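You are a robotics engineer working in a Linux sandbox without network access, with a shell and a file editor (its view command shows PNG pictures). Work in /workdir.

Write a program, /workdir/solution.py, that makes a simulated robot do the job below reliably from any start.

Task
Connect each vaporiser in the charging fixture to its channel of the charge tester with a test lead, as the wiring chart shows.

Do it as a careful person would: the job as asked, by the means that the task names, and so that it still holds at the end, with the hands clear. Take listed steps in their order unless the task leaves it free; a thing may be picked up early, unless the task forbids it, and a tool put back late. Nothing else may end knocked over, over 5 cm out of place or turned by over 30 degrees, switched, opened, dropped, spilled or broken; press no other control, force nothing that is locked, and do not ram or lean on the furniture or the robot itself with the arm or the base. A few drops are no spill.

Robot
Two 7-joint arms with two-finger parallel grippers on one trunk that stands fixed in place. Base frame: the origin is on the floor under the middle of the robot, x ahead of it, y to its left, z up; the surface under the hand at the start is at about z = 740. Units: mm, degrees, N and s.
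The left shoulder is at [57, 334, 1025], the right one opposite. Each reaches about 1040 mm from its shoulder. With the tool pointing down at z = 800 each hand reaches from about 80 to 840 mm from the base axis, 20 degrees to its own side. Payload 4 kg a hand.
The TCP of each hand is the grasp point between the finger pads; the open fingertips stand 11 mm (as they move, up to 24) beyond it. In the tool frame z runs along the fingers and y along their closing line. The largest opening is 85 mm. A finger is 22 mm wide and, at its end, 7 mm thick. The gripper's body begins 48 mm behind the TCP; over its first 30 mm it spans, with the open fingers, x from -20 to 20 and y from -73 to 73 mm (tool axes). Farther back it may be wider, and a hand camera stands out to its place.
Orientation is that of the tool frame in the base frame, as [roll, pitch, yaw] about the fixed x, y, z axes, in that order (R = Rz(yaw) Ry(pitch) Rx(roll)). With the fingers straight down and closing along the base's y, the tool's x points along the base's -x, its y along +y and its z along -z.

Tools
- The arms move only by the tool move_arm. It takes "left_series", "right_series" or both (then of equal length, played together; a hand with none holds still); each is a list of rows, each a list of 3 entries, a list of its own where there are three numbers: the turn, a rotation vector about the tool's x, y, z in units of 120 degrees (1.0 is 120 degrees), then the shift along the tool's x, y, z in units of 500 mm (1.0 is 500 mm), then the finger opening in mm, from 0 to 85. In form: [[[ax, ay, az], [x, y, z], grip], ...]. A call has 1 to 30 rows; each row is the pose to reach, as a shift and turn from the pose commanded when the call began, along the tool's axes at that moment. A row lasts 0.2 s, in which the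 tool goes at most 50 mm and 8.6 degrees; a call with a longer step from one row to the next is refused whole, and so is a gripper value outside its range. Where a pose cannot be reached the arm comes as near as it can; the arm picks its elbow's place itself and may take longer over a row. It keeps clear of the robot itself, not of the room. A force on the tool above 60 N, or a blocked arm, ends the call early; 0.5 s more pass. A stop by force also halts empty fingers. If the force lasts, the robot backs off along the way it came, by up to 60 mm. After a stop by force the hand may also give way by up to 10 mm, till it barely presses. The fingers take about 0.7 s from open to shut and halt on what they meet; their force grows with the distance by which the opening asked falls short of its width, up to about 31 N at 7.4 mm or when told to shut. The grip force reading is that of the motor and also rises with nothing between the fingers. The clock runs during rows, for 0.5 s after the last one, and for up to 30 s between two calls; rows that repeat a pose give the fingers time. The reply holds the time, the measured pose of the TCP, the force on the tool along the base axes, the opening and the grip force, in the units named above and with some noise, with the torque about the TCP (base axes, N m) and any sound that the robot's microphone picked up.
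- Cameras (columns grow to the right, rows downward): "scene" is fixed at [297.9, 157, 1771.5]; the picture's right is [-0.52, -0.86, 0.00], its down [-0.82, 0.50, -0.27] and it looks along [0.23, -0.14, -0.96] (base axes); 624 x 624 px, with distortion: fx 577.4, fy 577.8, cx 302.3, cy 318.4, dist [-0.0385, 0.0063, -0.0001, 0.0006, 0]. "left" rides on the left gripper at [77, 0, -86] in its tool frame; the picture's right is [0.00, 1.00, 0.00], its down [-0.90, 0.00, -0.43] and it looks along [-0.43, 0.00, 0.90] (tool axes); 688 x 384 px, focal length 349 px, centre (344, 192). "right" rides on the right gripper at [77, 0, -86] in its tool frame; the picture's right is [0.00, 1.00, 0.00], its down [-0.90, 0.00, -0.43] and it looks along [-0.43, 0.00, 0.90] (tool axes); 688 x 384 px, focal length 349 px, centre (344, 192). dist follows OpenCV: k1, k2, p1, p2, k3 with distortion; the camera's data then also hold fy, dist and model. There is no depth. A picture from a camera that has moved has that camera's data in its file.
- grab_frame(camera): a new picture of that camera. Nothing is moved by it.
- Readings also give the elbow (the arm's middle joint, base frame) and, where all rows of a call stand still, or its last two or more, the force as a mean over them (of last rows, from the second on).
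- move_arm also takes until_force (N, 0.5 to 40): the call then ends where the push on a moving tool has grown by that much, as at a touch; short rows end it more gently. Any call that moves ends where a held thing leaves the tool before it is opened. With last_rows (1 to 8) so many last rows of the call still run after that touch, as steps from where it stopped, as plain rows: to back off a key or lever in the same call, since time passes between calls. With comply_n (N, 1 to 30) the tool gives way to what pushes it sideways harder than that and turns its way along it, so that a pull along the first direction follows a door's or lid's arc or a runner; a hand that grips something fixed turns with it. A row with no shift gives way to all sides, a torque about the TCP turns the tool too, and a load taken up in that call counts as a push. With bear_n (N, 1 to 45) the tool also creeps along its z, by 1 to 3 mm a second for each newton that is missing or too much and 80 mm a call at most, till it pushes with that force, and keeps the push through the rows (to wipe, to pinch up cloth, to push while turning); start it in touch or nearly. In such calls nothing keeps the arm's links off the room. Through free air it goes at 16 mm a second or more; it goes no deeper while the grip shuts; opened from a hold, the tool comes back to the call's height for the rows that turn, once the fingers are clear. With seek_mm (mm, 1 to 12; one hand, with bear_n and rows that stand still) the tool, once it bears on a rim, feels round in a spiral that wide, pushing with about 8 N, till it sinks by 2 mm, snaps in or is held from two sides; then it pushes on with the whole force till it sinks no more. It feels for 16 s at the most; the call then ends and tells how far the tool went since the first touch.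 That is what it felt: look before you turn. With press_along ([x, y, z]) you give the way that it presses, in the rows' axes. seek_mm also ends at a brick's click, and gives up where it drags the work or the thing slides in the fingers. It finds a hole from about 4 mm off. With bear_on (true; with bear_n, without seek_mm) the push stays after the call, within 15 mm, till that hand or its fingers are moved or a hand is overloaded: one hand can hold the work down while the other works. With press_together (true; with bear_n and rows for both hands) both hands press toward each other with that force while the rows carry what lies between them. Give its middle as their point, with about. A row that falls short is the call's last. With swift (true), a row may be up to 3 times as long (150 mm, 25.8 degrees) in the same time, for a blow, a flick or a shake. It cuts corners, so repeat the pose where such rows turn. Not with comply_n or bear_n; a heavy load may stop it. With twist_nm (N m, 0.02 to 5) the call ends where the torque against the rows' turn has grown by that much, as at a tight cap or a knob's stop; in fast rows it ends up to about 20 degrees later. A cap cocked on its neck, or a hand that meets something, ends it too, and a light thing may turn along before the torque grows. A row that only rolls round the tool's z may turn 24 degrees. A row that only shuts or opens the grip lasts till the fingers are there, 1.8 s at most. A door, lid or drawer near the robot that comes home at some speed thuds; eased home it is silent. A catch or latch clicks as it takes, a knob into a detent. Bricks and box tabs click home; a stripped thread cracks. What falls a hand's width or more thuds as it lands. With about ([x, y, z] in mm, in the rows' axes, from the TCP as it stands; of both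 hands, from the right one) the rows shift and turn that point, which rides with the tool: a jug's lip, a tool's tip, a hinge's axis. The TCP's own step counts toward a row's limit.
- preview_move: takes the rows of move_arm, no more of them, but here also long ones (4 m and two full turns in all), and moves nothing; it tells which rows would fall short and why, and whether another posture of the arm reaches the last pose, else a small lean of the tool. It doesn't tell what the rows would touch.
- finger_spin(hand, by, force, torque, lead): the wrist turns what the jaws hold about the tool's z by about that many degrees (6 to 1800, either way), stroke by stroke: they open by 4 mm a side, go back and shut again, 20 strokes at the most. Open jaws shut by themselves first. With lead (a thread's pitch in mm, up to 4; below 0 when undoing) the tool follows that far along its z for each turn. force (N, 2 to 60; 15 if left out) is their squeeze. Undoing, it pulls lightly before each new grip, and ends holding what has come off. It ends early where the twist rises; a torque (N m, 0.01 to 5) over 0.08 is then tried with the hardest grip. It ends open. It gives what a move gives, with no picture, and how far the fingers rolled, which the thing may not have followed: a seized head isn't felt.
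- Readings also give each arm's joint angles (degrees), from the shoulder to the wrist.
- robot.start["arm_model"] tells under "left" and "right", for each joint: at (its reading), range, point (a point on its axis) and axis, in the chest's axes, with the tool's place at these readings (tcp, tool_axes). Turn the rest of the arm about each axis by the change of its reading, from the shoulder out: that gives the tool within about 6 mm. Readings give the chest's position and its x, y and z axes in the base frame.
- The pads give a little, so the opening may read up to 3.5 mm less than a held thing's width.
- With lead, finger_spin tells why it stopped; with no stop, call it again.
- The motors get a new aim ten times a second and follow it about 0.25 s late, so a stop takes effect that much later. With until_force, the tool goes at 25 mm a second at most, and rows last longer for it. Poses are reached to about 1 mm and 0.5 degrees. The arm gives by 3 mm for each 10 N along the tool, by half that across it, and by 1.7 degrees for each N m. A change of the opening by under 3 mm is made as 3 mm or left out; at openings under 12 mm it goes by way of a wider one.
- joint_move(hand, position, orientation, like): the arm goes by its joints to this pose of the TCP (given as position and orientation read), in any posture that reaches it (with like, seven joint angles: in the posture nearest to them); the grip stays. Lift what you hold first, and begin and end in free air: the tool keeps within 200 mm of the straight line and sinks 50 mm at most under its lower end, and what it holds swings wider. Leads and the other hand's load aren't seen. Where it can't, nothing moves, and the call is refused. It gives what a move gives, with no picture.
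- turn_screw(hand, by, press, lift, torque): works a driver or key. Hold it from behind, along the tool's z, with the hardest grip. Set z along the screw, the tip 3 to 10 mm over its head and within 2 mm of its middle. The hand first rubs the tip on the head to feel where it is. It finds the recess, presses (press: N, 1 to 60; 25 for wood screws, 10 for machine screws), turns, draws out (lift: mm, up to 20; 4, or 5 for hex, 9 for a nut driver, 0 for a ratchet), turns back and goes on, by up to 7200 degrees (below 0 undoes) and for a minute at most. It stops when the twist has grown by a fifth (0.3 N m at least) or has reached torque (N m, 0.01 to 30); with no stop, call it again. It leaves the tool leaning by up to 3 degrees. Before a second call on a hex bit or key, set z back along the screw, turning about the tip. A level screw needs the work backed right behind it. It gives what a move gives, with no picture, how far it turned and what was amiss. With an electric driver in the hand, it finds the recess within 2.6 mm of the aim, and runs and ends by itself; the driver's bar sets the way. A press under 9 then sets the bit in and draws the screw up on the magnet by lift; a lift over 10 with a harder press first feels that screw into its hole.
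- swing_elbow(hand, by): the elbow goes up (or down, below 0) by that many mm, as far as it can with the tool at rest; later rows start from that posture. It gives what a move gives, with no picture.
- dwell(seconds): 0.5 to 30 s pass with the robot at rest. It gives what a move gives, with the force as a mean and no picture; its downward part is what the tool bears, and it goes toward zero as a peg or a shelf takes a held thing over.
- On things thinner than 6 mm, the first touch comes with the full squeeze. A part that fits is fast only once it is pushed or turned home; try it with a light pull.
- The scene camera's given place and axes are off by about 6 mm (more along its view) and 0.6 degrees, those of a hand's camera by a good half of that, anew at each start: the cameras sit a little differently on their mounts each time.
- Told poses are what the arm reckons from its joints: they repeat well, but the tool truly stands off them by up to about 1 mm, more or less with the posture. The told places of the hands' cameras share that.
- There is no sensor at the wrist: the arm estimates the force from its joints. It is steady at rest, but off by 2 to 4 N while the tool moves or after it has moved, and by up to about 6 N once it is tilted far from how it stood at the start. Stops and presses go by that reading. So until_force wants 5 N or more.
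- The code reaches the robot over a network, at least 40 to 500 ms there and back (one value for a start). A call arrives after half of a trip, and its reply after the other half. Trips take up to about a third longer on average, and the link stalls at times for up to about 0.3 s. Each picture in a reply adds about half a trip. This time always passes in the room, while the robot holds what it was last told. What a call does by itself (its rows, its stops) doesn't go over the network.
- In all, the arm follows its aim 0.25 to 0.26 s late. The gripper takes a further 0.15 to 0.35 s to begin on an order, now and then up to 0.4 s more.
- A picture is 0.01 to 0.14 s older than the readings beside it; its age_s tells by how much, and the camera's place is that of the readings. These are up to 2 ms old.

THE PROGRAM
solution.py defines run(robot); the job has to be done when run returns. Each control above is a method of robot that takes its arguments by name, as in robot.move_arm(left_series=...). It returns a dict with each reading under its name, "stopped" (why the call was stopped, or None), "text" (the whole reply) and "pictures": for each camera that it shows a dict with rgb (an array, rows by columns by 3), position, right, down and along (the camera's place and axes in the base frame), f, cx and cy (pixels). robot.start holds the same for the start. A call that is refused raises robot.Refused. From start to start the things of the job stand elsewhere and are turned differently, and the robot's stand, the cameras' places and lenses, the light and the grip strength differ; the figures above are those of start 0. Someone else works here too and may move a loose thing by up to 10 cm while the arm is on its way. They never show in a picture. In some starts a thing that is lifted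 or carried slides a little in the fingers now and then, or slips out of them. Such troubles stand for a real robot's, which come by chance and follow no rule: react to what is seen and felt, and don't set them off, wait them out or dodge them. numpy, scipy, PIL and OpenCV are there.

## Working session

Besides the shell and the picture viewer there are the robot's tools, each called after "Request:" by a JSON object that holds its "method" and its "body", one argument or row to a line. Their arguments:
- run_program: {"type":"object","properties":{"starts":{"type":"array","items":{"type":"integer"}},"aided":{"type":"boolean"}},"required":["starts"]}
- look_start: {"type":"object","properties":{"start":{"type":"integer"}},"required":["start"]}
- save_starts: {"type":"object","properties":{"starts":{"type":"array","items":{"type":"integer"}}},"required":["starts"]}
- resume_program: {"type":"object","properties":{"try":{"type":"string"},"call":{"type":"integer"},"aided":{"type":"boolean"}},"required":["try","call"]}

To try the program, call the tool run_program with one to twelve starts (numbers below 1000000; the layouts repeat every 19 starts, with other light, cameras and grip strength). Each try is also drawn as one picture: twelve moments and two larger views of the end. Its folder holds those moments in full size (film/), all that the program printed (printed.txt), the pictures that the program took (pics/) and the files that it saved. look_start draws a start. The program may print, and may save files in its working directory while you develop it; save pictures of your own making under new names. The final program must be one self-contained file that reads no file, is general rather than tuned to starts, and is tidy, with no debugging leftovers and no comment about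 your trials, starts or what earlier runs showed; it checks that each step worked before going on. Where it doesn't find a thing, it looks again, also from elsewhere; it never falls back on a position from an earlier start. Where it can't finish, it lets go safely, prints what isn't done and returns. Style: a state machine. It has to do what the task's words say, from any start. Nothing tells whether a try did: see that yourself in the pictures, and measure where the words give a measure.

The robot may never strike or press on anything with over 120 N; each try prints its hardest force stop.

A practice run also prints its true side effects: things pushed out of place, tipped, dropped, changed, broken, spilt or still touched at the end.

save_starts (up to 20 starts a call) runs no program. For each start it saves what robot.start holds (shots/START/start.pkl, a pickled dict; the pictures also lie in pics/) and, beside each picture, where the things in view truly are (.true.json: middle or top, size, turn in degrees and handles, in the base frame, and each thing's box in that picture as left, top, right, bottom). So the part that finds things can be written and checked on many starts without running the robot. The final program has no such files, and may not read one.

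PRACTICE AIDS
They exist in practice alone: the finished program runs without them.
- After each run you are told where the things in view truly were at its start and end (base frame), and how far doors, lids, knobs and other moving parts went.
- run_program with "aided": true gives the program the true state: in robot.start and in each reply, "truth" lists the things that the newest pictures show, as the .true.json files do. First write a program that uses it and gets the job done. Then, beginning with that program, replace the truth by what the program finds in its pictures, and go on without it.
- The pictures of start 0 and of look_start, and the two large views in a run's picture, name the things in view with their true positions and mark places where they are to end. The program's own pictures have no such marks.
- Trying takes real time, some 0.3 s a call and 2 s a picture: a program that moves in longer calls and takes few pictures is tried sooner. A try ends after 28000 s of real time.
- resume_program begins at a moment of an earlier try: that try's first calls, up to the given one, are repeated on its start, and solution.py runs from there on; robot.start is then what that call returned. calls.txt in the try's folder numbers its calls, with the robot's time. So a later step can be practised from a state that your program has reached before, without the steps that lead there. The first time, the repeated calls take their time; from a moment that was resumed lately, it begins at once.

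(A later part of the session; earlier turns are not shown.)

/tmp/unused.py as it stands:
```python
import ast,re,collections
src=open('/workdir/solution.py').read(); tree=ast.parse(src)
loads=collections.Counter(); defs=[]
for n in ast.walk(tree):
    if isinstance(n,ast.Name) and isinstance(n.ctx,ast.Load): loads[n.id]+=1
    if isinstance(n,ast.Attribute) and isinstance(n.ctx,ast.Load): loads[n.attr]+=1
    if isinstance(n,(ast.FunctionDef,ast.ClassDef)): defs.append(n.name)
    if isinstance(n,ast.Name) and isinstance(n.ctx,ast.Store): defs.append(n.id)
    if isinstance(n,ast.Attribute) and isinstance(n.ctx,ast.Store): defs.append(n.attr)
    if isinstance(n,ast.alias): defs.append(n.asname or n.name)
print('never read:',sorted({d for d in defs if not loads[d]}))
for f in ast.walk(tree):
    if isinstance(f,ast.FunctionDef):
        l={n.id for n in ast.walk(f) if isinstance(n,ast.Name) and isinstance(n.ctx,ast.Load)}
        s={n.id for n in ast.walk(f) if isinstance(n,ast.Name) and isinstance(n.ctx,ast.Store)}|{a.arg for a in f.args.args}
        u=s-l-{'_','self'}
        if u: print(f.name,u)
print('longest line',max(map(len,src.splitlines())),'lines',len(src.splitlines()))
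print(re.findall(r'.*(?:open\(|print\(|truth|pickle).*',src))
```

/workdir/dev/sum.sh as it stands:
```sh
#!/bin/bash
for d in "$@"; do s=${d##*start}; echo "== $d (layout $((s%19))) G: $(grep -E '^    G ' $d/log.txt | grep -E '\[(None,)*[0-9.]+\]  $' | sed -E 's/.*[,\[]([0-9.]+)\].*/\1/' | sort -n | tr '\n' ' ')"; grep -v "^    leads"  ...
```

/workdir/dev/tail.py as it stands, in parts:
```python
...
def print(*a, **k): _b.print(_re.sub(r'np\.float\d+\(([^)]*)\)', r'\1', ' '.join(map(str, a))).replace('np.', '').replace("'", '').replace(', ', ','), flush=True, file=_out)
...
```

Request:
{"method": "run_program", "body": {
  "starts": [70,71,67,66,89,90,78,80],
  "aided": true
}}

```text
start 70: the program ran to its end; ended at 403 s after 337 calls; force stops 0; side effects: none; picture: runs/039_start70/film.png
truly, at the start (base frame, mm): test lead middle [443.0, -71.0, 742.0]; small plug middle [469.0, 156.0, 744.0], turned -6.0 degrees; large plug middle [418.0, -300.0, 744.0], turned 174.0 degrees; test lead middle [395.0, 24.0, 742.0]; small plug middle [408.0, 253.0, 744.0], turned -3.0 degrees; large plug middle [381.0, -206.0, 744.0], turned 175.0 degrees; test lead middle [414.0, -129.0, 742.0]; small plug middle [449.0, 97.0, 744.0], turned -9.0 degrees; large plug middle [377.0, -357.0, 744.0], turned 171.0 degrees; test lead middle [499.0, -71.0, 742.0]; small plug middle [519.0, 156.0, 744.0], turned -5.0 degrees; large plug middle [479.0, -302.0, 744.0], turned 175.0 degrees; test lead middle [554.0, -60.0, 742.0]; small plug middle [572.0, 168.0, 744.0], turned -5.0 degrees; large plug middle [534.0, -290.0, 744.0], turned 175.0 degrees; pink vaporiser middle [592.0, -415.0, 795.0], turned -96.0 degrees
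truly, at the end (base frame, mm): test lead middle [510.0, -19.0, 760.0]; small plug middle [594.0, 140.0, 780.0], turned -90.0 degrees; large plug middle [594.0, -186.0, 780.0], turned -90.0 degrees; test lead middle [512.0, 71.0, 765.0]; small plug middle [594.0, 236.0, 780.0], turned -89.0 degrees; large plug middle [594.0, -103.0, 780.0], turned -90.0 degrees; test lead middle [491.0, 66.0, 756.0]; small plug middle [594.0, 188.0, 780.0], turned -90.0 degrees; large plug middle [594.0, -61.0, 780.0], turned -90.0 degrees; test lead middle [509.0, -65.0, 759.0]; small plug middle [594.0, 92.0, 780.0], turned -90.0 degrees; large plug middle [594.0, -229.0, 780.0], turned -90.0 degrees; test lead middle [484.0, -46.0, 753.0]; small plug middle [594.0, 44.0, 780.0], turned -91.0 degrees; large plug middle [594.0, -145.0, 780.0], turned -90.0 degrees; pink vaporiser middle [592.0, -415.0, 795.0], turned -96.0 degrees

start 71: the program ran to its end; ended at 425 s after 276 calls; force stops 0; side effects: none; picture: runs/039_start71/film.png
truly, at the start (base frame, mm): test lead middle [432.0, -42.0, 743.0]; small plug middle [389.0, 181.0, 744.0], turned 11.0 degrees; large plug middle [472.0, -268.0, 744.0], turned -170.0 degrees; test lead middle [424.0, 46.0, 742.0]; small plug middle [461.0, 271.0, 744.0], turned -9.0 degrees; large plug middle [387.0, -181.0, 744.0], turned 171.0 degrees; test lead middle [585.0, -13.0, 742.0]; small plug middle [613.0, 214.0, 744.0], turned -7.0 degrees; large plug middle [559.0, -243.0, 744.0], turned 173.0 degrees; test lead middle [534.0, 39.0, 742.0]; small plug middle [551.0, 267.0, 744.0], turned -4.0 degrees; large plug middle [517.0, -192.0, 744.0], turned 176.0 degrees; test lead middle [626.0, 66.0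, 742.0]; small plug middle [629.0, 294.0, 744.0], turned -1.0 degrees; large plug middle [621.0, -165.0, 744.0], turned 179.0 degrees; pink vaporiser middle [642.0, -365.0, 795.0], turned -96.0 degrees
truly, at the end (base frame, mm): test lead middle [540.0, 119.0, 757.0]; small plug middle [644.0, 238.0, 780.0], turned -90.0 degrees; large plug middle [644.0, -11.0, 780.0], turned -90.0 degrees; test lead middle [563.0, 120.0, 766.0]; small plug middle [644.0, 286.0, 780.0], turned -90.0 degrees; large plug middle [644.0, -53.0, 780.0], turned -90.0 degrees; test lead middle [558.0, -15.0, 757.0]; small plug middle [644.0, 142.0, 780.0], turned -89.0 degrees; large plug middle [644.0, -179.0, 780.0], turned -90.0 degrees; test lead middle [560.0, 30.0, 759.0]; small plug middle [644.0, 190.0, 780.0], turned -90.0 degrees; large plug middle [644.0, -137.0, 780.0], turned -90.0 degrees; test lead middle [533.0, 3.0, 753.0]; small plug middle [644.0, 94.0, 780.0], turned -90.0 degrees; large plug middle [644.0, -95.0, 780.0], turned -90.0 degrees; pink vaporiser middle [642.0, -365.0, 795.0], turned -96.0 degrees

start 67: the program ran to its end; ended at 393 s after 281 calls; force stops 0; side effects: none; picture: runs/039_start67/film.png
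truly, at the start (base frame, mm): test lead middle [325.0, -92.0, 743.0]; small plug middle [368.0, 130.0, 744.0], turned -8.0 degrees; large plug middle [260.0, -306.0, 744.0], turned 179.0 degrees; test lead middle [304.0, -74.0, 743.0]; small plug middle [291.0, 153.0, 744.0], turned 3.0 degrees; large plug middle [314.0, -304.0, 744.0], turned 180.0 degrees; test lead middle [341.0, 10.0, 743.0]; small plug middle [326.0, 237.0, 744.0], turned 1.0 degrees; large plug middle [332.0, -220.0, 744.0], turned 172.0 degrees; test lead middle [431.0, -65.0, 742.0]; small plug middle [461.0, 161.0, 744.0], turned -8.0 degrees; large plug middle [403.0, -294.0, 744.0], turned 176.0 degrees; test lead middle [404.0, 11.0, 743.0]; small plug middle [387.0, 239.0, 744.0], turned 4.0 degrees; large plug middle [421.0, -219.0, 744.0], turned -177.0 degrees; pink vaporiser middle [492.0, -415.0, 795.0], turned -96.0 degrees
truly, at the end (base frame, mm): test lead middle [413.0, 65.0, 761.0]; small plug middle [494.0, 236.0, 780.0], turned -89.0 degrees; large plug middle [494.0, -103.0, 780.0], turned -90.0 degrees; test lead middle [398.0, 81.0, 755.0]; small plug middle [494.0, 188.0, 780.0], turned -90.0 degrees; large plug middle [494.0, -61.0, 780.0], turned -90.0 degrees; test lead middle [414.0, -13.0, 761.0]; small plug middle [494.0, 140.0, 780.0], turned -90.0 degrees; large plug middle [494.0, -187.0, 780.0], turned -90.0 degrees; test lead middle [389.0, -64.0, 754.0]; small plug middle [494.0, 44.0, 780.0], turned -90.0 degrees; large plug middle [494.0, -145.0, 780.0], turned -90.0 degrees; test lead middle [409.0, -66.0, 755.0]; small plug middle [494.0, 92.0, 780.0], turned -90.0 degrees; large plug middle [494.0, -229.0, 780.0], turned -90.0 degrees; pink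 vaporiser middle [492.0, -415.0, 795.0], turned -96.0 degrees

start 66: the program ran to its end; ended at 285 s after 234 calls; force stops 0; side effects: none; picture: runs/039_start66/film.png
truly, at the start (base frame, mm): test lead middle [358.0, -81.0, 743.0]; small plug middle [318.0, 144.0, 744.0], turned 11.0 degrees; large plug middle [401.0, -307.0, 744.0], turned -170.0 degrees; test lead middle [344.0, -13.0, 742.0]; small plug middle [343.0, 214.0, 744.0], turned -1.0 degrees; large plug middle [338.0, -242.0, 744.0], turned -180.0 degrees; test lead middle [387.0, -9.0, 742.0]; small plug middle [382.0, 220.0, 744.0], turned 1.0 degrees; large plug middle [409.0, -239.0, 744.0], turned -167.0 degrees; test lead middle [450.0, -97.0, 742.0]; small plug middle [430.0, 131.0, 744.0], turned 5.0 degrees; large plug middle [470.0, -327.0, 744.0], turned -175.0 degrees; test lead middle [479.0, -11.0, 742.0]; small plug middle [481.0, 218.0, 744.0], turned -1.0 degrees; large plug middle [475.0, -242.0, 744.0], turned 179.0 degrees; pink vaporiser middle [542.0, -415.0, 795.0], turned -96.0 degrees
truly, at the end (base frame, mm): test lead middle [440.0, 69.0, 756.0]; small plug middle [544.0, 188.0, 780.0], turned -90.0 degrees; large plug middle [544.0, -61.0, 780.0], turned -90.0 degrees; test lead middle [462.0, 71.0, 765.0]; small plug middle [544.0, 236.0, 780.0], turned -90.0 degrees; large plug middle [544.0, -103.0, 780.0], turned -90.0 degrees; test lead middle [460.0, -19.0, 759.0]; small plug middle [544.0, 140.0, 780.0], turned -90.0 degrees; large plug middle [544.0, -187.0, 780.0], turned -90.0 degrees; test lead middle [458.0, -65.0, 758.0]; small plug middle [544.0, 92.0, 780.0], turned -90.0 degrees; large plug middle [544.0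, -229.0, 780.0], turned -90.0 degrees; test lead middle [435.0, -47.0, 753.0]; small plug middle [544.0, 44.0, 780.0], turned -90.0 degrees; large plug middle [544.0, -145.0, 780.0], turned -90.0 degrees; pink vaporiser middle [542.0, -415.0, 795.0], turned -96.0 degrees

start 89: the program ran to its end; ended at 323 s after 271 calls; force stops 0; side effects: none; picture: runs/039_start89/film.png
truly, at the start (base frame, mm): test lead middle [443.0, -71.0, 742.0]; small plug middle [469.0, 156.0, 744.0], turned -6.0 degrees; large plug middle [418.0, -300.0, 744.0], turned 174.0 degrees; test lead middle [395.0, 24.0, 742.0]; small plug middle [408.0, 253.0, 744.0], turned -3.0 degrees; large plug middle [381.0, -206.0, 744.0], turned 175.0 degrees; test lead middle [414.0, -129.0, 742.0]; small plug middle [449.0, 97.0, 744.0], turned -9.0 degrees; large plug middle [377.0, -357.0, 744.0], turned 171.0 degrees; test lead middle [499.0, -71.0, 742.0]; small plug middle [519.0, 156.0, 744.0], turned -5.0 degrees; large plug middle [479.0, -302.0, 744.0], turned 175.0 degrees; test lead middle [554.0, -60.0, 742.0]; small plug middle [572.0, 168.0, 744.0], turned -5.0 degrees; large plug middle [534.0, -290.0, 744.0], turned 175.0 degrees; pink vaporiser middle [592.0, -415.0, 795.0], turned -96.0 degrees
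truly, at the end (base frame, mm): test lead middle [509.0, -20.0, 759.0]; small plug middle [594.0, 140.0, 780.0], turned -90.0 degrees; large plug middle [594.0, -187.0, 779.0], turned -90.0 degrees; test lead middle [512.0, 71.0, 765.0]; small plug middle [594.0, 236.0, 780.0], turned -90.0 degrees; large plug middle [594.0, -103.0, 780.0], turned -90.0 degrees; test lead middle [491.0, 66.0, 756.0]; small plug middle [594.0, 188.0, 780.0], turned -90.0 degrees; large plug middle [594.0, -61.0, 780.0], turned -90.0 degrees; test lead middle [508.0, -65.0, 758.0]; small plug middle [594.0, 92.0, 780.0], turned -90.0 degrees; large plug middle [594.0, -229.0, 780.0], turned -90.0 degrees; test lead middle [485.0, -47.0, 753.0]; small plug middle [594.0, 44.0, 780.0], turned -90.0 degrees; large plug middle [594.0, -145.0, 780.0], turned -90.0 degrees; pink vaporiser middle [592.0, -415.0, 795.0], turned -96.0 degrees

start 90: the program ran to its end; ended at 444 s after 278 calls; force stops 0; side effects: none; picture: runs/039_start90/film.png
truly, at the start (base frame, mm): test lead middle [432.0, -43.0, 743.0]; small plug middle [389.0, 181.0, 744.0], turned 11.0 degrees; large plug middle [472.0, -269.0, 744.0], turned -170.0 degrees; test lead middle [424.0, 46.0, 742.0]; small plug middle [461.0, 271.0, 744.0], turned -9.0 degrees; large plug middle [387.0, -182.0, 744.0], turned 171.0 degrees; test lead middle [585.0, -14.0, 742.0]; small plug middle [613.0, 213.0, 744.0], turned -7.0 degrees; large plug middle [559.0, -243.0, 744.0], turned 173.0 degrees; test lead middle [534.0, 39.0, 742.0]; small plug middle [551.0, 267.0, 744.0], turned -4.0 degrees; large plug middle [517.0, -192.0, 744.0], turned 176.0 degrees; test lead middle [626.0, 65.0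, 742.0]; small plug middle [629.0, 294.0, 744.0], turned -1.0 degrees; large plug middle [620.0, -165.0, 744.0], turned 179.0 degrees; pink vaporiser middle [642.0, -365.0, 795.0], turned -96.0 degrees
truly, at the end (base frame, mm): test lead middle [540.0, 118.0, 757.0]; small plug middle [644.0, 238.0, 780.0], turned -90.0 degrees; large plug middle [644.0, -11.0, 780.0], turned -90.0 degrees; test lead middle [562.0, 120.0, 765.0]; small plug middle [644.0, 286.0, 780.0], turned -89.0 degrees; large plug middle [644.0, -53.0, 780.0], turned -90.0 degrees; test lead middle [559.0, -14.0, 757.0]; small plug middle [644.0, 142.0, 780.0], turned -89.0 degrees; large plug middle [644.0, -179.0, 780.0], turned -90.0 degrees; test lead middle [560.0, 30.0, 759.0]; small plug middle [644.0, 190.0, 780.0], turned -90.0 degrees; large plug middle [644.0, -137.0, 780.0], turned -90.0 degrees; test lead middle [533.0, 1.0, 753.0]; small plug middle [644.0, 94.0, 780.0], turned -90.0 degrees; large plug middle [644.0, -95.0, 780.0], turned -90.0 degrees; pink vaporiser middle [642.0, -365.0, 795.0], turned -96.0 degrees

start 78: the program ran to its end; ended at 328 s after 263 calls; force stops 0; side effects: none; picture: runs/039_start78/film.png
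truly, at the start (base frame, mm): test lead middle [308.0, -151.0, 742.0]; large plug middle [341.0, -379.0, 744.0], turned -172.0 degrees; test lead middle [386.0, -156.0, 742.0]; small plug middle [341.0, 68.0, 744.0], turned 12.0 degrees; large plug middle [430.0, -382.0, 744.0], turned -169.0 degrees; test lead middle [366.0, -46.0, 743.0]; small plug middle [344.0, 175.0, 744.0], turned 16.0 degrees; large plug middle [383.0, -265.0, 744.0], turned -156.0 degrees; test lead middle [476.0, -119.0, 743.0]; small plug middle [485.0, 106.0, 744.0], turned 1.0 degrees; large plug middle [503.0, -342.0, 744.0], turned -163.0 degrees; test lead middle [475.0, -37.0, 742.0]; small plug middle [441.0, 186.0, 744.0], turned 2.0 degrees; large plug middle [508.0, -262.0, 744.0], turned -177.0 degrees; pink vaporiser middle [542.0, -465.0, 795.0], turned -96.0 degrees; teal vaporiser middle [602.0, -465.0, 795.0], turned -93.0 degrees
truly, at the end (base frame, mm): test lead middle [464.0, 20.0, 763.0]; small plug middle [544.0, 186.0, 780.0], turned -90.0 degrees; large plug middle [544.0, -153.0, 780.0], turned -90.0 degrees; test lead middle [460.0, -65.0, 759.0]; small plug middle [544.0, 90.0, 780.0], turned -89.0 degrees; large plug middle [544.0, -237.0, 780.0], turned -90.0 degrees; test lead middle [450.0, -9.0, 755.0]; small plug middle [544.0, 138.0, 780.0], turned -90.0 degrees; large plug middle [544.0, -111.0, 780.0], turned -90.0 degrees; test lead middle [433.0, -101.0, 753.0]; small plug middle [544.0, -6.0, 780.0], turned -90.0 degrees; large plug middle [544.0, -195.0, 780.0], turned -90.0 degrees; test lead middle [458.0, -118.0, 757.0]; small plug middle [544.0, 42.0, 780.0], turned -89.0 degrees; large plug middle [544.0, -279.0, 780.0], turned -90.0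 degrees; pink vaporiser middle [542.0, -465.0, 795.0], turned -96.0 degrees

start 80: the program ran to its end; ended at 456 s after 300 calls; force stops 0; side effects: none; picture: runs/039_start80/film.png
truly, at the start (base frame, mm): test lead middle [352.0, -7.0, 742.0]; small plug middle [343.0, 221.0, 744.0], turned 2.0 degrees; large plug middle [361.0, -238.0, 744.0], turned -178.0 degrees; test lead middle [397.0, -16.0, 742.0]; small plug middle [392.0, 213.0, 744.0], turned 2.0 degrees; large plug middle [404.0, -246.0, 744.0], turned -178.0 degrees; test lead middle [443.0, 17.0, 742.0]; small plug middle [433.0, 246.0, 744.0], turned 3.0 degrees; large plug middle [456.0, -213.0, 744.0], turned -177.0 degrees; test lead middle [590.0, -98.0, 742.0]; small plug middle [583.0, 130.0, 746.0], turned 7.0 degrees; large plug middle [592.0, -328.0, 744.0], turned -177.0 degrees; test lead middle [572.0, -23.0, 742.0]; small plug middle [571.0, 205.0, 744.0], turned 1.0 degrees; large plug middle [570.0, -253.0, 744.0], turned 179.0 degrees; pink vaporiser middle [592.0, -415.0, 795.0], turned -96.0 degrees
truly, at the end (base frame, mm): test lead middle [513.0, 72.0, 765.0]; small plug middle [594.0, 236.0, 780.0], turned -90.0 degrees; large plug middle [594.0, -103.0, 780.0], turned -90.0 degrees; test lead middle [491.0, 69.0, 756.0]; small plug middle [594.0, 188.0, 780.0], turned -90.0 degrees; large plug middle [594.0, -61.0, 780.0], turned -90.0 degrees; test lead middle [510.0, -19.0, 760.0]; small plug middle [594.0, 140.0, 780.0], turned -90.0 degrees; large plug middle [594.0, -187.0, 780.0], turned -90.0 degrees; test lead middle [484.0, -52.0, 753.0]; small plug middle [594.0, 44.0, 780.0], turned -90.0 degrees; large plug middle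 [594.0, -145.0, 780.0], turned -90.0 degrees; test lead middle [508.0, -68.0, 758.0]; small plug middle [594.0, 92.0, 780.0], turned -90.0 degrees; large plug middle [594.0, -229.0, 780.0], turned -90.0 degrees; pink vaporiser middle [592.0, -415.0, 795.0], turned -96.0 degrees
```

```bash
cd /workdir; dev/sum.sh runs/039_* | cut -c1-150 | grep -v "G l .*\[\]" | head -120
```

```text
== runs/039_start66 (layout 9) G: 0.2 0.3 0.3 0.3 0.3 0.4 0.4 0.4 0.6 0.6 0.6 0.9 0.9 1.2 1.2 
== runs/039_start67 (layout 10) G: 0.2 0.3 0.5 0.6 0.6 0.7 0.9 0.9 0.9 1.1 1.1 
[27] 36s choose -> pick (False,False_,[([367.8,127.5,764.7] y82 t0 r0,23.0,0)])
[36] 53s pick -> tow ([([367.9,127.7,764.7] y83 t0 r0,23.0,0.87)],[13.2])
    tow small stuck [491.9,-313.3,743.7] [[302.0,208.2,893.7],[442.3,-177.1,743.7]]
    set_down small [299.0,203.0,743.7] anchor [442.3,-177.1,743.7]
[44] 71s tow -> clear_up 
    G s t0 r-2 [1.5,1.0]  
    G l t0 r0 [1.4,1.4,1.4] [-0.8,-0.8,2.1] 
    G l t0 r0 [1.9,1.9,1.9] [-0.4,-0.5,-3.4] 
    G l t0 r0 [2.7,0.7]  
== runs/039_start70 (layout 13) G: 0.1 0.3 0.4 0.4 0.4 0.4 0.6 0.6 0.8 0.9 0.9 1.1 1.2 1.2 
[29] 33s make_room -> rake ([571.2,168.5,743.6],[572.9,141.2,766.0] y-6 t25 r0,22.31737563992283)
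    G l t0 r0 [3.9,3.9,3.9] [-0.9,-1.1,-6.0] 
    G l t0 r0 [1.4,1.4,1.4] [0.8,0.7,-3.6] 
    push large 0 0 False plug-socket [-23.0,0.7,-1.1] tilt -2.8 [-0.9,-1.2,0.6]
[85] 102s insert -> gauge 
    G l t0 r0 [1.7,1.7,1.7] [0.9,0.6,-8.9] 
[91] 105s gauge -> clear_up 
[91] 105s clear_up -> unplug 
   [100] move_arm stopped: None heard: pop
[101] 118s unplug -> clear_up 
    put_back widths [12.8,16.7]
    ends [[532.2,216.4,744.9],[451.2,-243.0,748.6]]
    G s t0 r0 [1.9,1.9,1.9] [-0.1,-0.0,7.2] 
    G l t0 r0 [1.5,None,0.6] [-0.0,-0.1,-1.6] 
== runs/039_start71 (layout 14) G: 0.1 0.3 0.3 0.4 0.4 0.6 0.6 0.6 0.6 0.6 1.1 1.1 
[27] 37s make_room -> rake ([620.7,-164.3,744.4],[625.2,-136.3,766.4] y-0 t25 r0,29.81153542012555)
[42] 63s make_room -> rake ([628.0,295.0,743.9],[631.8,267.9,766.4] y-1 t25 r0,45.12694289027377)
    G s t0 r0 [2.1,0.2]  
    G s t0 r0 [2.9,0.4]  
    G l t0 r0 [1.3,1.3,1.3] [-0.6,-0.7,-0.2] 
== runs/039_start78 (layout 2) G: 0.1 0.1 0.1 0.2 0.2 0.2 0.4 0.4 0.6 0.6 0.6 0.7 
[27] 44s make_room -> rake ([508.3,-261.2,744.7],[510.9,-233.0,766.7] y4 t25 r0,32.0)
    G s t10 r0 [1.6,1.6,1.6] [-0.8,-0.9,-0.3] 
    G l t10 r0 [2.2,0.5]  
    G l t10 r0 [1.7,0.5]  
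== runs/039_start80 (layout 4) G: 0.3 0.3 0.3 0.4 0.4 0.4 0.4 0.4 0.4 0.4 0.4 0.6 0.7 0.9 0.9 
[27] 37s make_room -> rake ([570.5,-251.3,744.3],[574.8,-223.3,766.2] y0 t25 r0,39.879911240686056)
[44] 67s make_room -> rake ([570.8,204.8,743.8],[575.8,177.9,766.2] y2 t25 r0,40.185215165352474)
[60] 94s make_room -> rake ([581.2,129.6,743.8],[581.7,102.6,765.8] y6 t35 r0,54.54071757127099)
== runs/039_start89 (layout 13) G: 0.1 0.1 0.6 0.6 0.8 0.9 0.9 0.9 0.9 0.9 0.9 1.1 1.1 1.1 
[29] 31s make_room -> rake ([571.3,167.9,743.9],[573.3,140.7,766.4] y-5 t25 r0,24.039230688701537)
    G s t0 r0 [1.4,1.4,1.4] [-0.6,-0.7,-0.4] 
== runs/039_start90 (layout 14) G: 0.2 0.3 0.3 0.3 0.5 0.5 0.5 0.6 0.6 0.6 0.6 0.7 0.9 
[27] 40s make_room -> rake ([619.6,-163.8,744.4],[624.4,-135.9,766.3] y-1 t25 r0,29.071169415208146)
[44] 68s make_room -> rake ([629.5,294.0,743.9],[633.6,266.9,766.3] y-0 t25 r0,46.967313425492875)
    G s t0 r0 [1.6,0.4]  
    G s t0 r0 [1.9,0.9]  
```

```bash
cd /workdir && python3 - <<'EOF'
import glob,os
L=[l.split() for l in open('runs/038_start70/calls.txt') if l[0].isdigit()]
pics=sorted((os.path.basename(p)[:-4] for p in glob.glob('runs/038_start70/pics/*.png') if not os.path.basename(p).startswith('000')),key=lambda n:int(n.split('_')[0]))
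t=0;k=0;o=[]
for n,tt,_,name in L:
    if name=='grab_frame': o.append(f'[{n}:{pics[k][:5]}]'); k+=1
    else: o.append(f'{float(tt)-t:.1f}'+('' if name=='move_arm' else name[0]))
    t=float(tt)
print(' '.join(o))
EOF
```

```text
2.3j 2.8j 1.3 [4:005_l] 3.6 1.4 [7:009_l] [8:010_r] 1.5 [10:012_l] [11:013_r] 4.3 1.1d [14:017_l] [15:018_r] 2.4 [17:020_r] 1.5 [19:023_r] 2.3 3.5 [22:027_l] [23:028_r] 2.1 [25:030_l] [26:031_r] 1.4 [28:033_l] [29:034_r] 6.5 2.2 0.8 0.7 1.4 2.5 0.9 1.0 4.0 [39:047_l] [40:048_r] 2.1 [42:050_l] [43:051_r] 1.4 [45:053_l] [46:054_r] 6.1 [48:057_l] [49:058_r] 1.5 0.9 0.8 0.7 2.4 0.7 0.8 0.8 1.3 1.5 2.1 3.8 [62:074_l] [63:075_r] 1.8 0.9 3.6 1.1 2.3 1.0 [70:083_r] 1.7 0.7 0.8 0.7 3.9 1.3 1.6 3.6 [79:095_l] [80:096_r] 1.9 [82:098_l] [83:099_r] 1.4 [85:101_l] [86:102_r] 1.5 [88:104_l] [89:105_r] 5.8 [91:108_l] [92:109_r] 1.3 0.9 0.7 0.8 2.3 0.8 0.8 1.3 0.8 1.5 3.8 [104:123_l] [105:124_r] 1.6 0.9 0.8 0.7 3.6 1.4 2.3 1.0 [114:134_r] 1.8 0.9 0.8 0.7 3.9 1.1 1.7 3.6 [123:145_l] [124:146_r] 2.7 [126:148_l] [127:149_r] 1.6 [129:151_l] [130:152_r] 1.6 [132:154_l] [133:155_r] 5.2 [135:158_r] 1.5 0.7 0.9 0.8 2.3 0.9 0.8 0.7 1.4 3.0 5.7 0.8 1.9 1.7 1.2 1.2 0.7 3.1 [154:179_l] [155:180_r] 2.6 [157:183_l] [158:184_r] 2.1 [160:186_l] [161:187_r] 2.1 [163:189_l] [164:190_r] 4.6 [166:192_r] 1.5 0.7 0.8 0.7 2.4 0.8 0.7 1.4 2.5 6.6 1.0 0.7 1.8 1.8 1.1 1.2 2.3 [184:212_l] [185:213_r] 2.0 [187:215_l] [188:217_r] 1.5 [190:219_l] [191:220_r] 1.5 [193:222_l] [194:223_r] 4.4 [196:225_l] [197:226_r] 1.2 0.8 0.7 0.8 2.4 0.7 0.9 0.8 1.3 0.9 1.4 3.6 [210:240_l] [211:241_r] 1.8 0.9 0.8 0.7 3.6 1.2 1.5 1.0 [220:251_r] 1.7 0.8 0.7 0.8 3.9 1.2 1.5 3.6 [229:261_l] [230:262_r] 2.0 [232:264_l] [233:265_r] 1.6 [235:267_l] [236:268_r] 1.6 [238:270_l] [239:271_r] 4.5 [241:274_l] 1.2 3.0 [244:277_l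] [245:278_r] 2.1 [247:280_l] [248:281_r] 1.6 [250:283_l] [251:284_r] 2.2 [253:286_l] [254:287_r] 5.0 [256:289_l] [257:290_r] 1.5 0.7 0.8 0.7 2.4 0.7 0.8 0.7 1.6 0.8 1.4 1.2 1.5 0.8 1.7 1.2 1.3 2.2 [276:311_l] [277:312_r] 1.9 [279:314_l] [280:315_r] 1.5 [282:317_l] [283:318_r] 1.5 [285:320_l] [286:321_r] 5.9 [288:323_l] [289:324_r] 1.3 0.9 0.8 0.7 2.4 0.7 0.8 0.9 1.3 1.0 1.5 3.2 [302:338_l] [303:339_r] 1.7 0.7 0.8 0.7 3.5 1.0 1.7 0.9 [312:349_r] 1.6 0.9 0.8 0.7 3.9 1.2 2.3 3.6 [321:358_l] [322:359_r] 2.2 [324:362_l] [325:363_r] 1.5 [327:365_l] [328:366_r] 2.1 [330:368_l] [331:369_r] 4.2 [333:371_l] [334:372_r] 1.3 0.7 0.8 0.7 2.4 0.8 0.7 0.8 1.3 0.9 1.4 3.3 [347:386_l] [348:387_r] 1.6 0.8 0.7 0.8 3.8 1.3 1.7 1.0 [357:396_r] 1.6 0.8 0.7 0.8 3.8 1.1 1.7 3.5 [366:406_l] [367:407_r] 3.0
```

```bash
cd /workdir && cat > solution.py <<'EOF'
def run(robot):
    s = robot.start
    print(s.get("stopped"), s.get("clock"), s["left_position"], s["right_position"])
EOF
```

```text
(no output)
```

Request:
{"method": "resume_program", "body": {
  "try": "038_start70",
  "call": 277
}}

```text
start 70: the program ran to its end; ended at 340 s after 0 calls; force stops 1, the hardest at 60 N; side effects: none; picture: runs/040_start70/film.png
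truly, at the start (base frame, mm): test lead middle [443.0, -71.0, 742.0]; small plug middle [469.0, 156.0, 744.0], turned -6.0 degrees; large plug middle [418.0, -300.0, 744.0], turned 174.0 degrees; test lead middle [395.0, 24.0, 742.0]; small plug middle [408.0, 253.0, 744.0], turned -3.0 degrees; large plug middle [381.0, -206.0, 744.0], turned 175.0 degrees; test lead middle [414.0, -129.0, 742.0]; small plug middle [449.0, 97.0, 744.0], turned -9.0 degrees; large plug middle [377.0, -357.0, 744.0], turned 171.0 degrees; test lead middle [499.0, -71.0, 742.0]; small plug middle [519.0, 156.0, 744.0], turned -5.0 degrees; large plug middle [479.0, -302.0, 744.0], turned 175.0 degrees; test lead middle [554.0, -60.0, 742.0]; small plug middle [572.0, 168.0, 744.0], turned -5.0 degrees; large plug middle [534.0, -290.0, 744.0], turned 175.0 degrees; pink vaporiser middle [592.0, -415.0, 795.0], turned -96.0 degrees
truly, at the end (base frame, mm): test lead middle [500.0, -58.0, 754.0]; small plug middle [594.0, 44.0, 781.0], turned -90.0 degrees; large plug middle [594.0, -145.0, 780.0], turned -90.0 degrees; test lead middle [396.0, 25.0, 742.0]; small plug middle [408.0, 253.0, 744.0], turned -3.0 degrees; large plug middle [407.0, -203.0, 744.0], turned -161.0 degrees; test lead middle [511.0, -62.0, 757.0]; small plug middle [593.0, 92.0, 779.0], turned -90.0 degrees; large plug middle [594.0, -229.0, 780.0], turned -90.0 degrees; test lead middle [507.0, -25.0, 759.0]; small plug middle [594.0, 140.0, 780.0], turned -89.0 degrees; large plug middle [594.0, -186.0, 780.0], turned -90.0 degrees; test lead middle [429.0, -152.0, 744.0]; small plug middle [551.0, -24.0, 744.0], turned -97.0 degrees; large plug middle [456.0, -359.0, 745.0], turned -166.0 degrees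; pink vaporiser middle [592.0, -415.0, 795.0], turned -96.0 degrees
None 340.0 [579.0, 172.1, 908.2] [576.3, -176.9, 905.7]
```

```bash
cd /workdir && ./build final && python3 /tmp/unused.py
```

```text
never read: ['_', '__init__', '__post_init__', 'run']
longest line 137 lines 1631
['            print(f"Not done: {self.trouble}. Vaporisers not connected: {\', \'.join(names) or \'none\'}.")']
```

```bash
cd /workdir && cp solution.py dev/final_v3.py && cat > solution.py <<'EOF'
def run(robot):
    s = robot.start
    print(s.get("stopped"), s.get("clock"), s["left_position"], s["left_gripper_width"], s["right_position"], s["right_gripper_width"])
EOF
```

```text
(no output)
```

Request:
{"method": "resume_program", "body": {
  "try": "038_start70",
  "call": 183
}}

```text
start 70: the program ran to its end; ended at 240 s after 0 calls; force stops 0; side effects: none; picture: runs/041_start70/film.png
truly, at the start (base frame, mm): test lead middle [443.0, -71.0, 742.0]; small plug middle [469.0, 156.0, 744.0], turned -6.0 degrees; large plug middle [418.0, -300.0, 744.0], turned 174.0 degrees; test lead middle [395.0, 24.0, 742.0]; small plug middle [408.0, 253.0, 744.0], turned -3.0 degrees; large plug middle [381.0, -206.0, 744.0], turned 175.0 degrees; test lead middle [414.0, -129.0, 742.0]; small plug middle [449.0, 97.0, 744.0], turned -9.0 degrees; large plug middle [377.0, -357.0, 744.0], turned 171.0 degrees; test lead middle [499.0, -71.0, 742.0]; small plug middle [519.0, 156.0, 744.0], turned -5.0 degrees; large plug middle [479.0, -302.0, 744.0], turned 175.0 degrees; test lead middle [554.0, -60.0, 742.0]; small plug middle [572.0, 168.0, 744.0], turned -5.0 degrees; large plug middle [534.0, -290.0, 744.0], turned 175.0 degrees; pink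 vaporiser middle [592.0, -415.0, 795.0], turned -96.0 degrees
truly, at the end (base frame, mm): test lead middle [484.0, -56.0, 756.0]; small plug middle [594.0, 44.0, 780.0], turned -90.0 degrees; large plug middle [594.0, -145.0, 780.0], turned -90.0 degrees; test lead middle [395.0, 24.0, 742.0]; small plug middle [408.0, 253.0, 744.0], turned -3.0 degrees; large plug middle [381.0, -206.0, 744.0], turned 175.0 degrees; test lead middle [508.0, -64.0, 762.0]; small plug middle [594.0, 92.0, 780.0], turned -90.0 degrees; large plug middle [594.0, -229.0, 780.0], turned -90.0 degrees; test lead middle [491.0, -71.0, 742.0]; small plug middle [509.0, 154.0, 744.0], turned -13.0 degrees; large plug middle [479.0, -302.0, 744.0], turned 175.0 degrees; test lead middle [407.0, -162.0, 743.0]; small plug middle [505.0, 29.0, 745.0], turned -35.0 degrees; large plug middle [357.0, -368.0, 745.0], turned 156.0 degrees; pink vaporiser middle [592.0, -415.0, 795.0], turned -96.0 degrees
None 240.3 [579.1, 172.1, 907.0] 85.1 [576.2, -175.9, 904.8] 85.1
```

Request:
{"method": "resume_program", "body": {
  "try": "038_start70",
  "call": 266
}}

```text
start 70: the program ran to its end; ended at 330 s after 0 calls; force stops 0; side effects: test lead a is still touched; test lead b is still touched; test lead is still touched; test lead is still touched; picture: runs/042_start70/film.png
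truly, at the start (base frame, mm): test lead middle [443.0, -71.0, 742.0]; small plug middle [469.0, 156.0, 744.0], turned -6.0 degrees; large plug middle [418.0, -300.0, 744.0], turned 174.0 degrees; test lead middle [395.0, 24.0, 742.0]; small plug middle [408.0, 253.0, 744.0], turned -3.0 degrees; large plug middle [381.0, -206.0, 744.0], turned 175.0 degrees; test lead middle [414.0, -129.0, 742.0]; small plug middle [449.0, 97.0, 744.0], turned -9.0 degrees; large plug middle [377.0, -357.0, 744.0], turned 171.0 degrees; test lead middle [499.0, -71.0, 742.0]; small plug middle [519.0, 156.0, 744.0], turned -5.0 degrees; large plug middle [479.0, -302.0, 744.0], turned 175.0 degrees; test lead middle [554.0, -60.0, 742.0]; small plug middle [572.0, 168.0, 744.0], turned -5.0 degrees; large plug middle [534.0, -290.0, 744.0], turned 175.0 degrees; pink vaporiser middle [592.0, -415.0, 795.0], turned -96.0 degrees
truly, at the end (base frame, mm): test lead middle [500.0, -57.0, 754.0]; large plug middle [594.0, -145.0, 780.0], turned -90.0 degrees; test lead middle [395.0, 24.0, 742.0]; small plug middle [408.0, 253.0, 744.0], turned -3.0 degrees; large plug middle [381.0, -206.0, 744.0], turned 175.0 degrees; test lead middle [508.0, -65.0, 756.0]; small plug middle [594.0, 92.0, 779.0], turned -90.0 degrees; large plug middle [594.0, -229.0, 780.0], turned -90.0 degrees; test lead middle [507.0, -23.0, 760.0]; small plug middle [594.0, 140.0, 780.0], turned -89.0 degrees; large plug middle [594.0, -187.0, 780.0], turned -90.0 degrees; test lead middle [407.0, -152.0, 745.0]; small plug middle [513.0, 45.0, 744.0], turned -38.0 degrees; large plug middle [352.0, -370.0, 744.0], turned 170.0 degrees; pink vaporiser middle [592.0, -415.0, 795.0], turned -96.0 degrees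; orange vaporiser middle [592.0, -485.0, 795.0], turned -91.0 degrees
None 329.6 [511.4, 43.2, 769.2] 13.1 [351.9, -365.9, 772.5] 0.0
```

Request:
{"method": "resume_program", "body": {
  "try": "038_start70",
  "call": 268
}}

```text
start 70: the program ran to its end; ended at 331 s after 0 calls; force stops 0; side effects: none; picture: runs/043_start70/film.png
truly, at the start (base frame, mm): test lead middle [443.0, -71.0, 742.0]; small plug middle [469.0, 156.0, 744.0], turned -6.0 degrees; large plug middle [418.0, -300.0, 744.0], turned 174.0 degrees; test lead middle [395.0, 24.0, 742.0]; small plug middle [408.0, 253.0, 744.0], turned -3.0 degrees; large plug middle [381.0, -206.0, 744.0], turned 175.0 degrees; test lead middle [414.0, -129.0, 742.0]; small plug middle [449.0, 97.0, 744.0], turned -9.0 degrees; large plug middle [377.0, -357.0, 744.0], turned 171.0 degrees; test lead middle [499.0, -71.0, 742.0]; small plug middle [519.0, 156.0, 744.0], turned -5.0 degrees; large plug middle [479.0, -302.0, 744.0], turned 175.0 degrees; test lead middle [554.0, -60.0, 742.0]; small plug middle [572.0, 168.0, 744.0], turned -5.0 degrees; large plug middle [534.0, -290.0, 744.0], turned 175.0 degrees; pink vaporiser middle [592.0, -415.0, 795.0], turned -96.0 degrees
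truly, at the end (base frame, mm): test lead middle [501.0, -57.0, 754.0]; large plug middle [594.0, -145.0, 780.0], turned -90.0 degrees; test lead middle [395.0, 24.0, 742.0]; large plug middle [381.0, -206.0, 744.0], turned 175.0 degrees; test lead middle [510.0, -64.0, 756.0]; large plug middle [594.0, -229.0, 780.0], turned -90.0 degrees; test lead middle [508.0, -23.0, 759.0]; large plug middle [594.0, -187.0, 780.0], turned -90.0 degrees; test lead middle [408.0, -152.0, 744.0]; small plug middle [517.0, 44.0, 744.0], turned -36.0 degrees; large plug middle [352.0, -370.0, 745.0], turned 170.0 degrees; pink vaporiser middle [592.0, -415.0, 795.0], turned -96.0 degrees; orange vaporiser middle [592.0, -485.0, 795.0], turned -91.0 degrees; teal vaporiser middle [652.0, -415.0, 795.0], turned -93.0 degrees; orange vaporiser middle [592.0, -555.0, 795.0], turned -90.0 degrees; white vaporiser middle [652.0, -485.0, 795.0], turned -89.0 degrees
None 331.5 [511.0, 42.4, 789.7] 30.1 [351.4, -365.9, 796.1] 0.0
```

```bash
cd /workdir && cp dev/final_v3.py solution.py; sed -n 262,277p runs/038_start70/calls.txt | tr '\n' ';'; ls runs/043_start70 runs/043_start70/pics
```

```text
262 324.0 s move_arm;263 324.7 s move_arm;264 325.5 s move_arm;265 326.2 s move_arm;266 327.8 s move_arm;267 328.6 s move_arm;268 330.0 s move_arm;269 331.2 s move_arm;270 332.7 s move_arm;271 333.5 s move_arm;272 335.2 s move_arm;273 336.4 s move_arm;274 337.7 s move_arm;275 339.9 s move_arm;276 339.9 s grab_frame;277 340.0 s grab_frame;runs/043_start70:
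calls.txt
film
film.png
printed.txt
solution.pyls: cannot access 'runs/043_start70/pics': No such file or directory
```

```bash
cd /workdir && ./build final && cmp solution.py dev/final_v3.py && python3 /tmp/unused.py && head -30 solution.py && diff dev/final_v2.py solution.py
```

```text
never read: ['_', '__init__', '__post_init__', 'run']
longest line 137 lines 1631
['            print(f"Not done: {self.trouble}. Vaporisers not connected: {\', \'.join(names) or \'none\'}.")']
"""Connects each vaporiser to its channel of the charge tester with a test lead, as the wiring chart shows.

The left hand works the small plugs and the vaporisers, the right hand the large plugs and the tester.
Everything is found with the hand cameras. The states of `Job` run in this order:

    begin, find_bench, calibrate, find_sockets, read_wiring
    for each lead:
        survey, make_room (rake), choose, pick (tow), lift (tug, part)
        for each of its plugs: gauge, insert, release
        clear_up (put_back, unplug), inspect (press_again)
    finish

States in brackets are entered only when needed. Lengths are in mm, angles in degrees and forces in N.
"""
import itertools
import math
from dataclasses import dataclass, replace

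import cv2
import numpy as np
from scipy import ndimage, optimize
from scipy.spatial.transform import Rotation

HANDS = ("left", "right")
SIDE = {"left": 1.0, "right": -1.0}
UP = np.array([0.0, 0.0, 1.0])

# Hand camera as drawn: its place in the tool frame, and its right, down and along axes.
CAMERA_PLACE = np.array([77.0, 0.0, -86.4])
CAMERA_AXES = np.array([[0.0, 1.0, 0.0], [-0.90256, 0.0, -0.43056], [-0.43056, 0.0, 0.90256]])
930c930
<     def plan_grasp(self, plug, to_tow=False, close_up=None):
---
>     def plan_grasp(self, plug, to_tow=False, close_up=None, nose_up=False):
933c933,934
<         A plug that isn't to be plugged in may be taken nearer to its nose."""
---
>         A plug that isn't to be plugged in may be taken nearer to its nose. One that lies nose up is
>         taken with a lean, since before a socket the hand can lean forward but not back."""
952c953
<                     + 0.5 * forward + 12.0 * tight)
---
>                     + 0.5 * forward + 12.0 * tight + 20.0 * (nose_up and tilt < 10))
963,964c964,966
<         return (shortfall(self.map.clutter(plug) == 0.0, 26.0) + shortfall(self.floor & self.map.seen, 30.0)
<                 + shortfall(self.heights < SMALL.housing[1], 75.0)
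---
>         clutter = self.map.clutter(plug)
>         return (shortfall(clutter == 0.0, 26.0) + 2.0 * shortfall(clutter <= CABLE, 28.0)
>                 + shortfall(self.floor & self.map.seen, 30.0) + shortfall(self.heights < SMALL.housing[1], 75.0)
1001c1003
<                 pulls = np.arange(66.0, 81.0, 2.0) - gap
---
>                 pulls = np.arange(max(58.0, gap + 10.0), 81.0, 2.0) - gap
1085c1087,1088
<         self.surveys = self.asides = self.rounds = 0
---
>         self.nose_up = set()        # kinds of plug that sat nose up in the fingers since the last lead was connected
>         self.surveys = self.asides = self.rounds = self.retakes = 0
1206c1209
<         if self.surveys > 30:
---
>         if self.surveys > 40:
1252c1255
<             rig.move({hand: pose.shifted(-(pull + 4.0) * unit(pose.yaw) - UP)}, step=5.0, until_force=15.0)
---
>             rig.move({hand: pose.shifted(-(pull + 1.0) * unit(pose.yaw) - UP)}, step=5.0, until_force=15.0)
1308c1311
<             grasp = self.room.plan_grasp(seen, len(self.grasps) == 1, close_up) if still_there else None
---
>             grasp = self.room.plan_grasp(seen, len(self.grasps) == 1, close_up, kind in self.nose_up) if still_there else None
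1444c1447
<         A small move is allowed for; after a large one the lead has to be taken anew."""
---
>         A small move is allowed for; after a large one the lead is taken anew, each time with more allowed."""
1458c1461,1463
<         if any(shift > 5.5 or self.holds[kind].tilt < -7.0 for kind, (_, shift) in moves.items()):
---
>         self.nose_up |= {kind for kind in moves if self.holds[kind].tilt < -4.0}
>         if any(shift > 5.5 + 1.5 * self.retakes or self.holds[kind].tilt < -7.0 for kind, (_, shift) in moves.items()):
>             self.retakes += 1
1503c1508,1511
<         return self.gauge if self.holds else self.clear_up
---
>         if self.holds:
>             return self.gauge
>         self.nose_up, self.retakes = set(), 0
>         return self.clear_up
```

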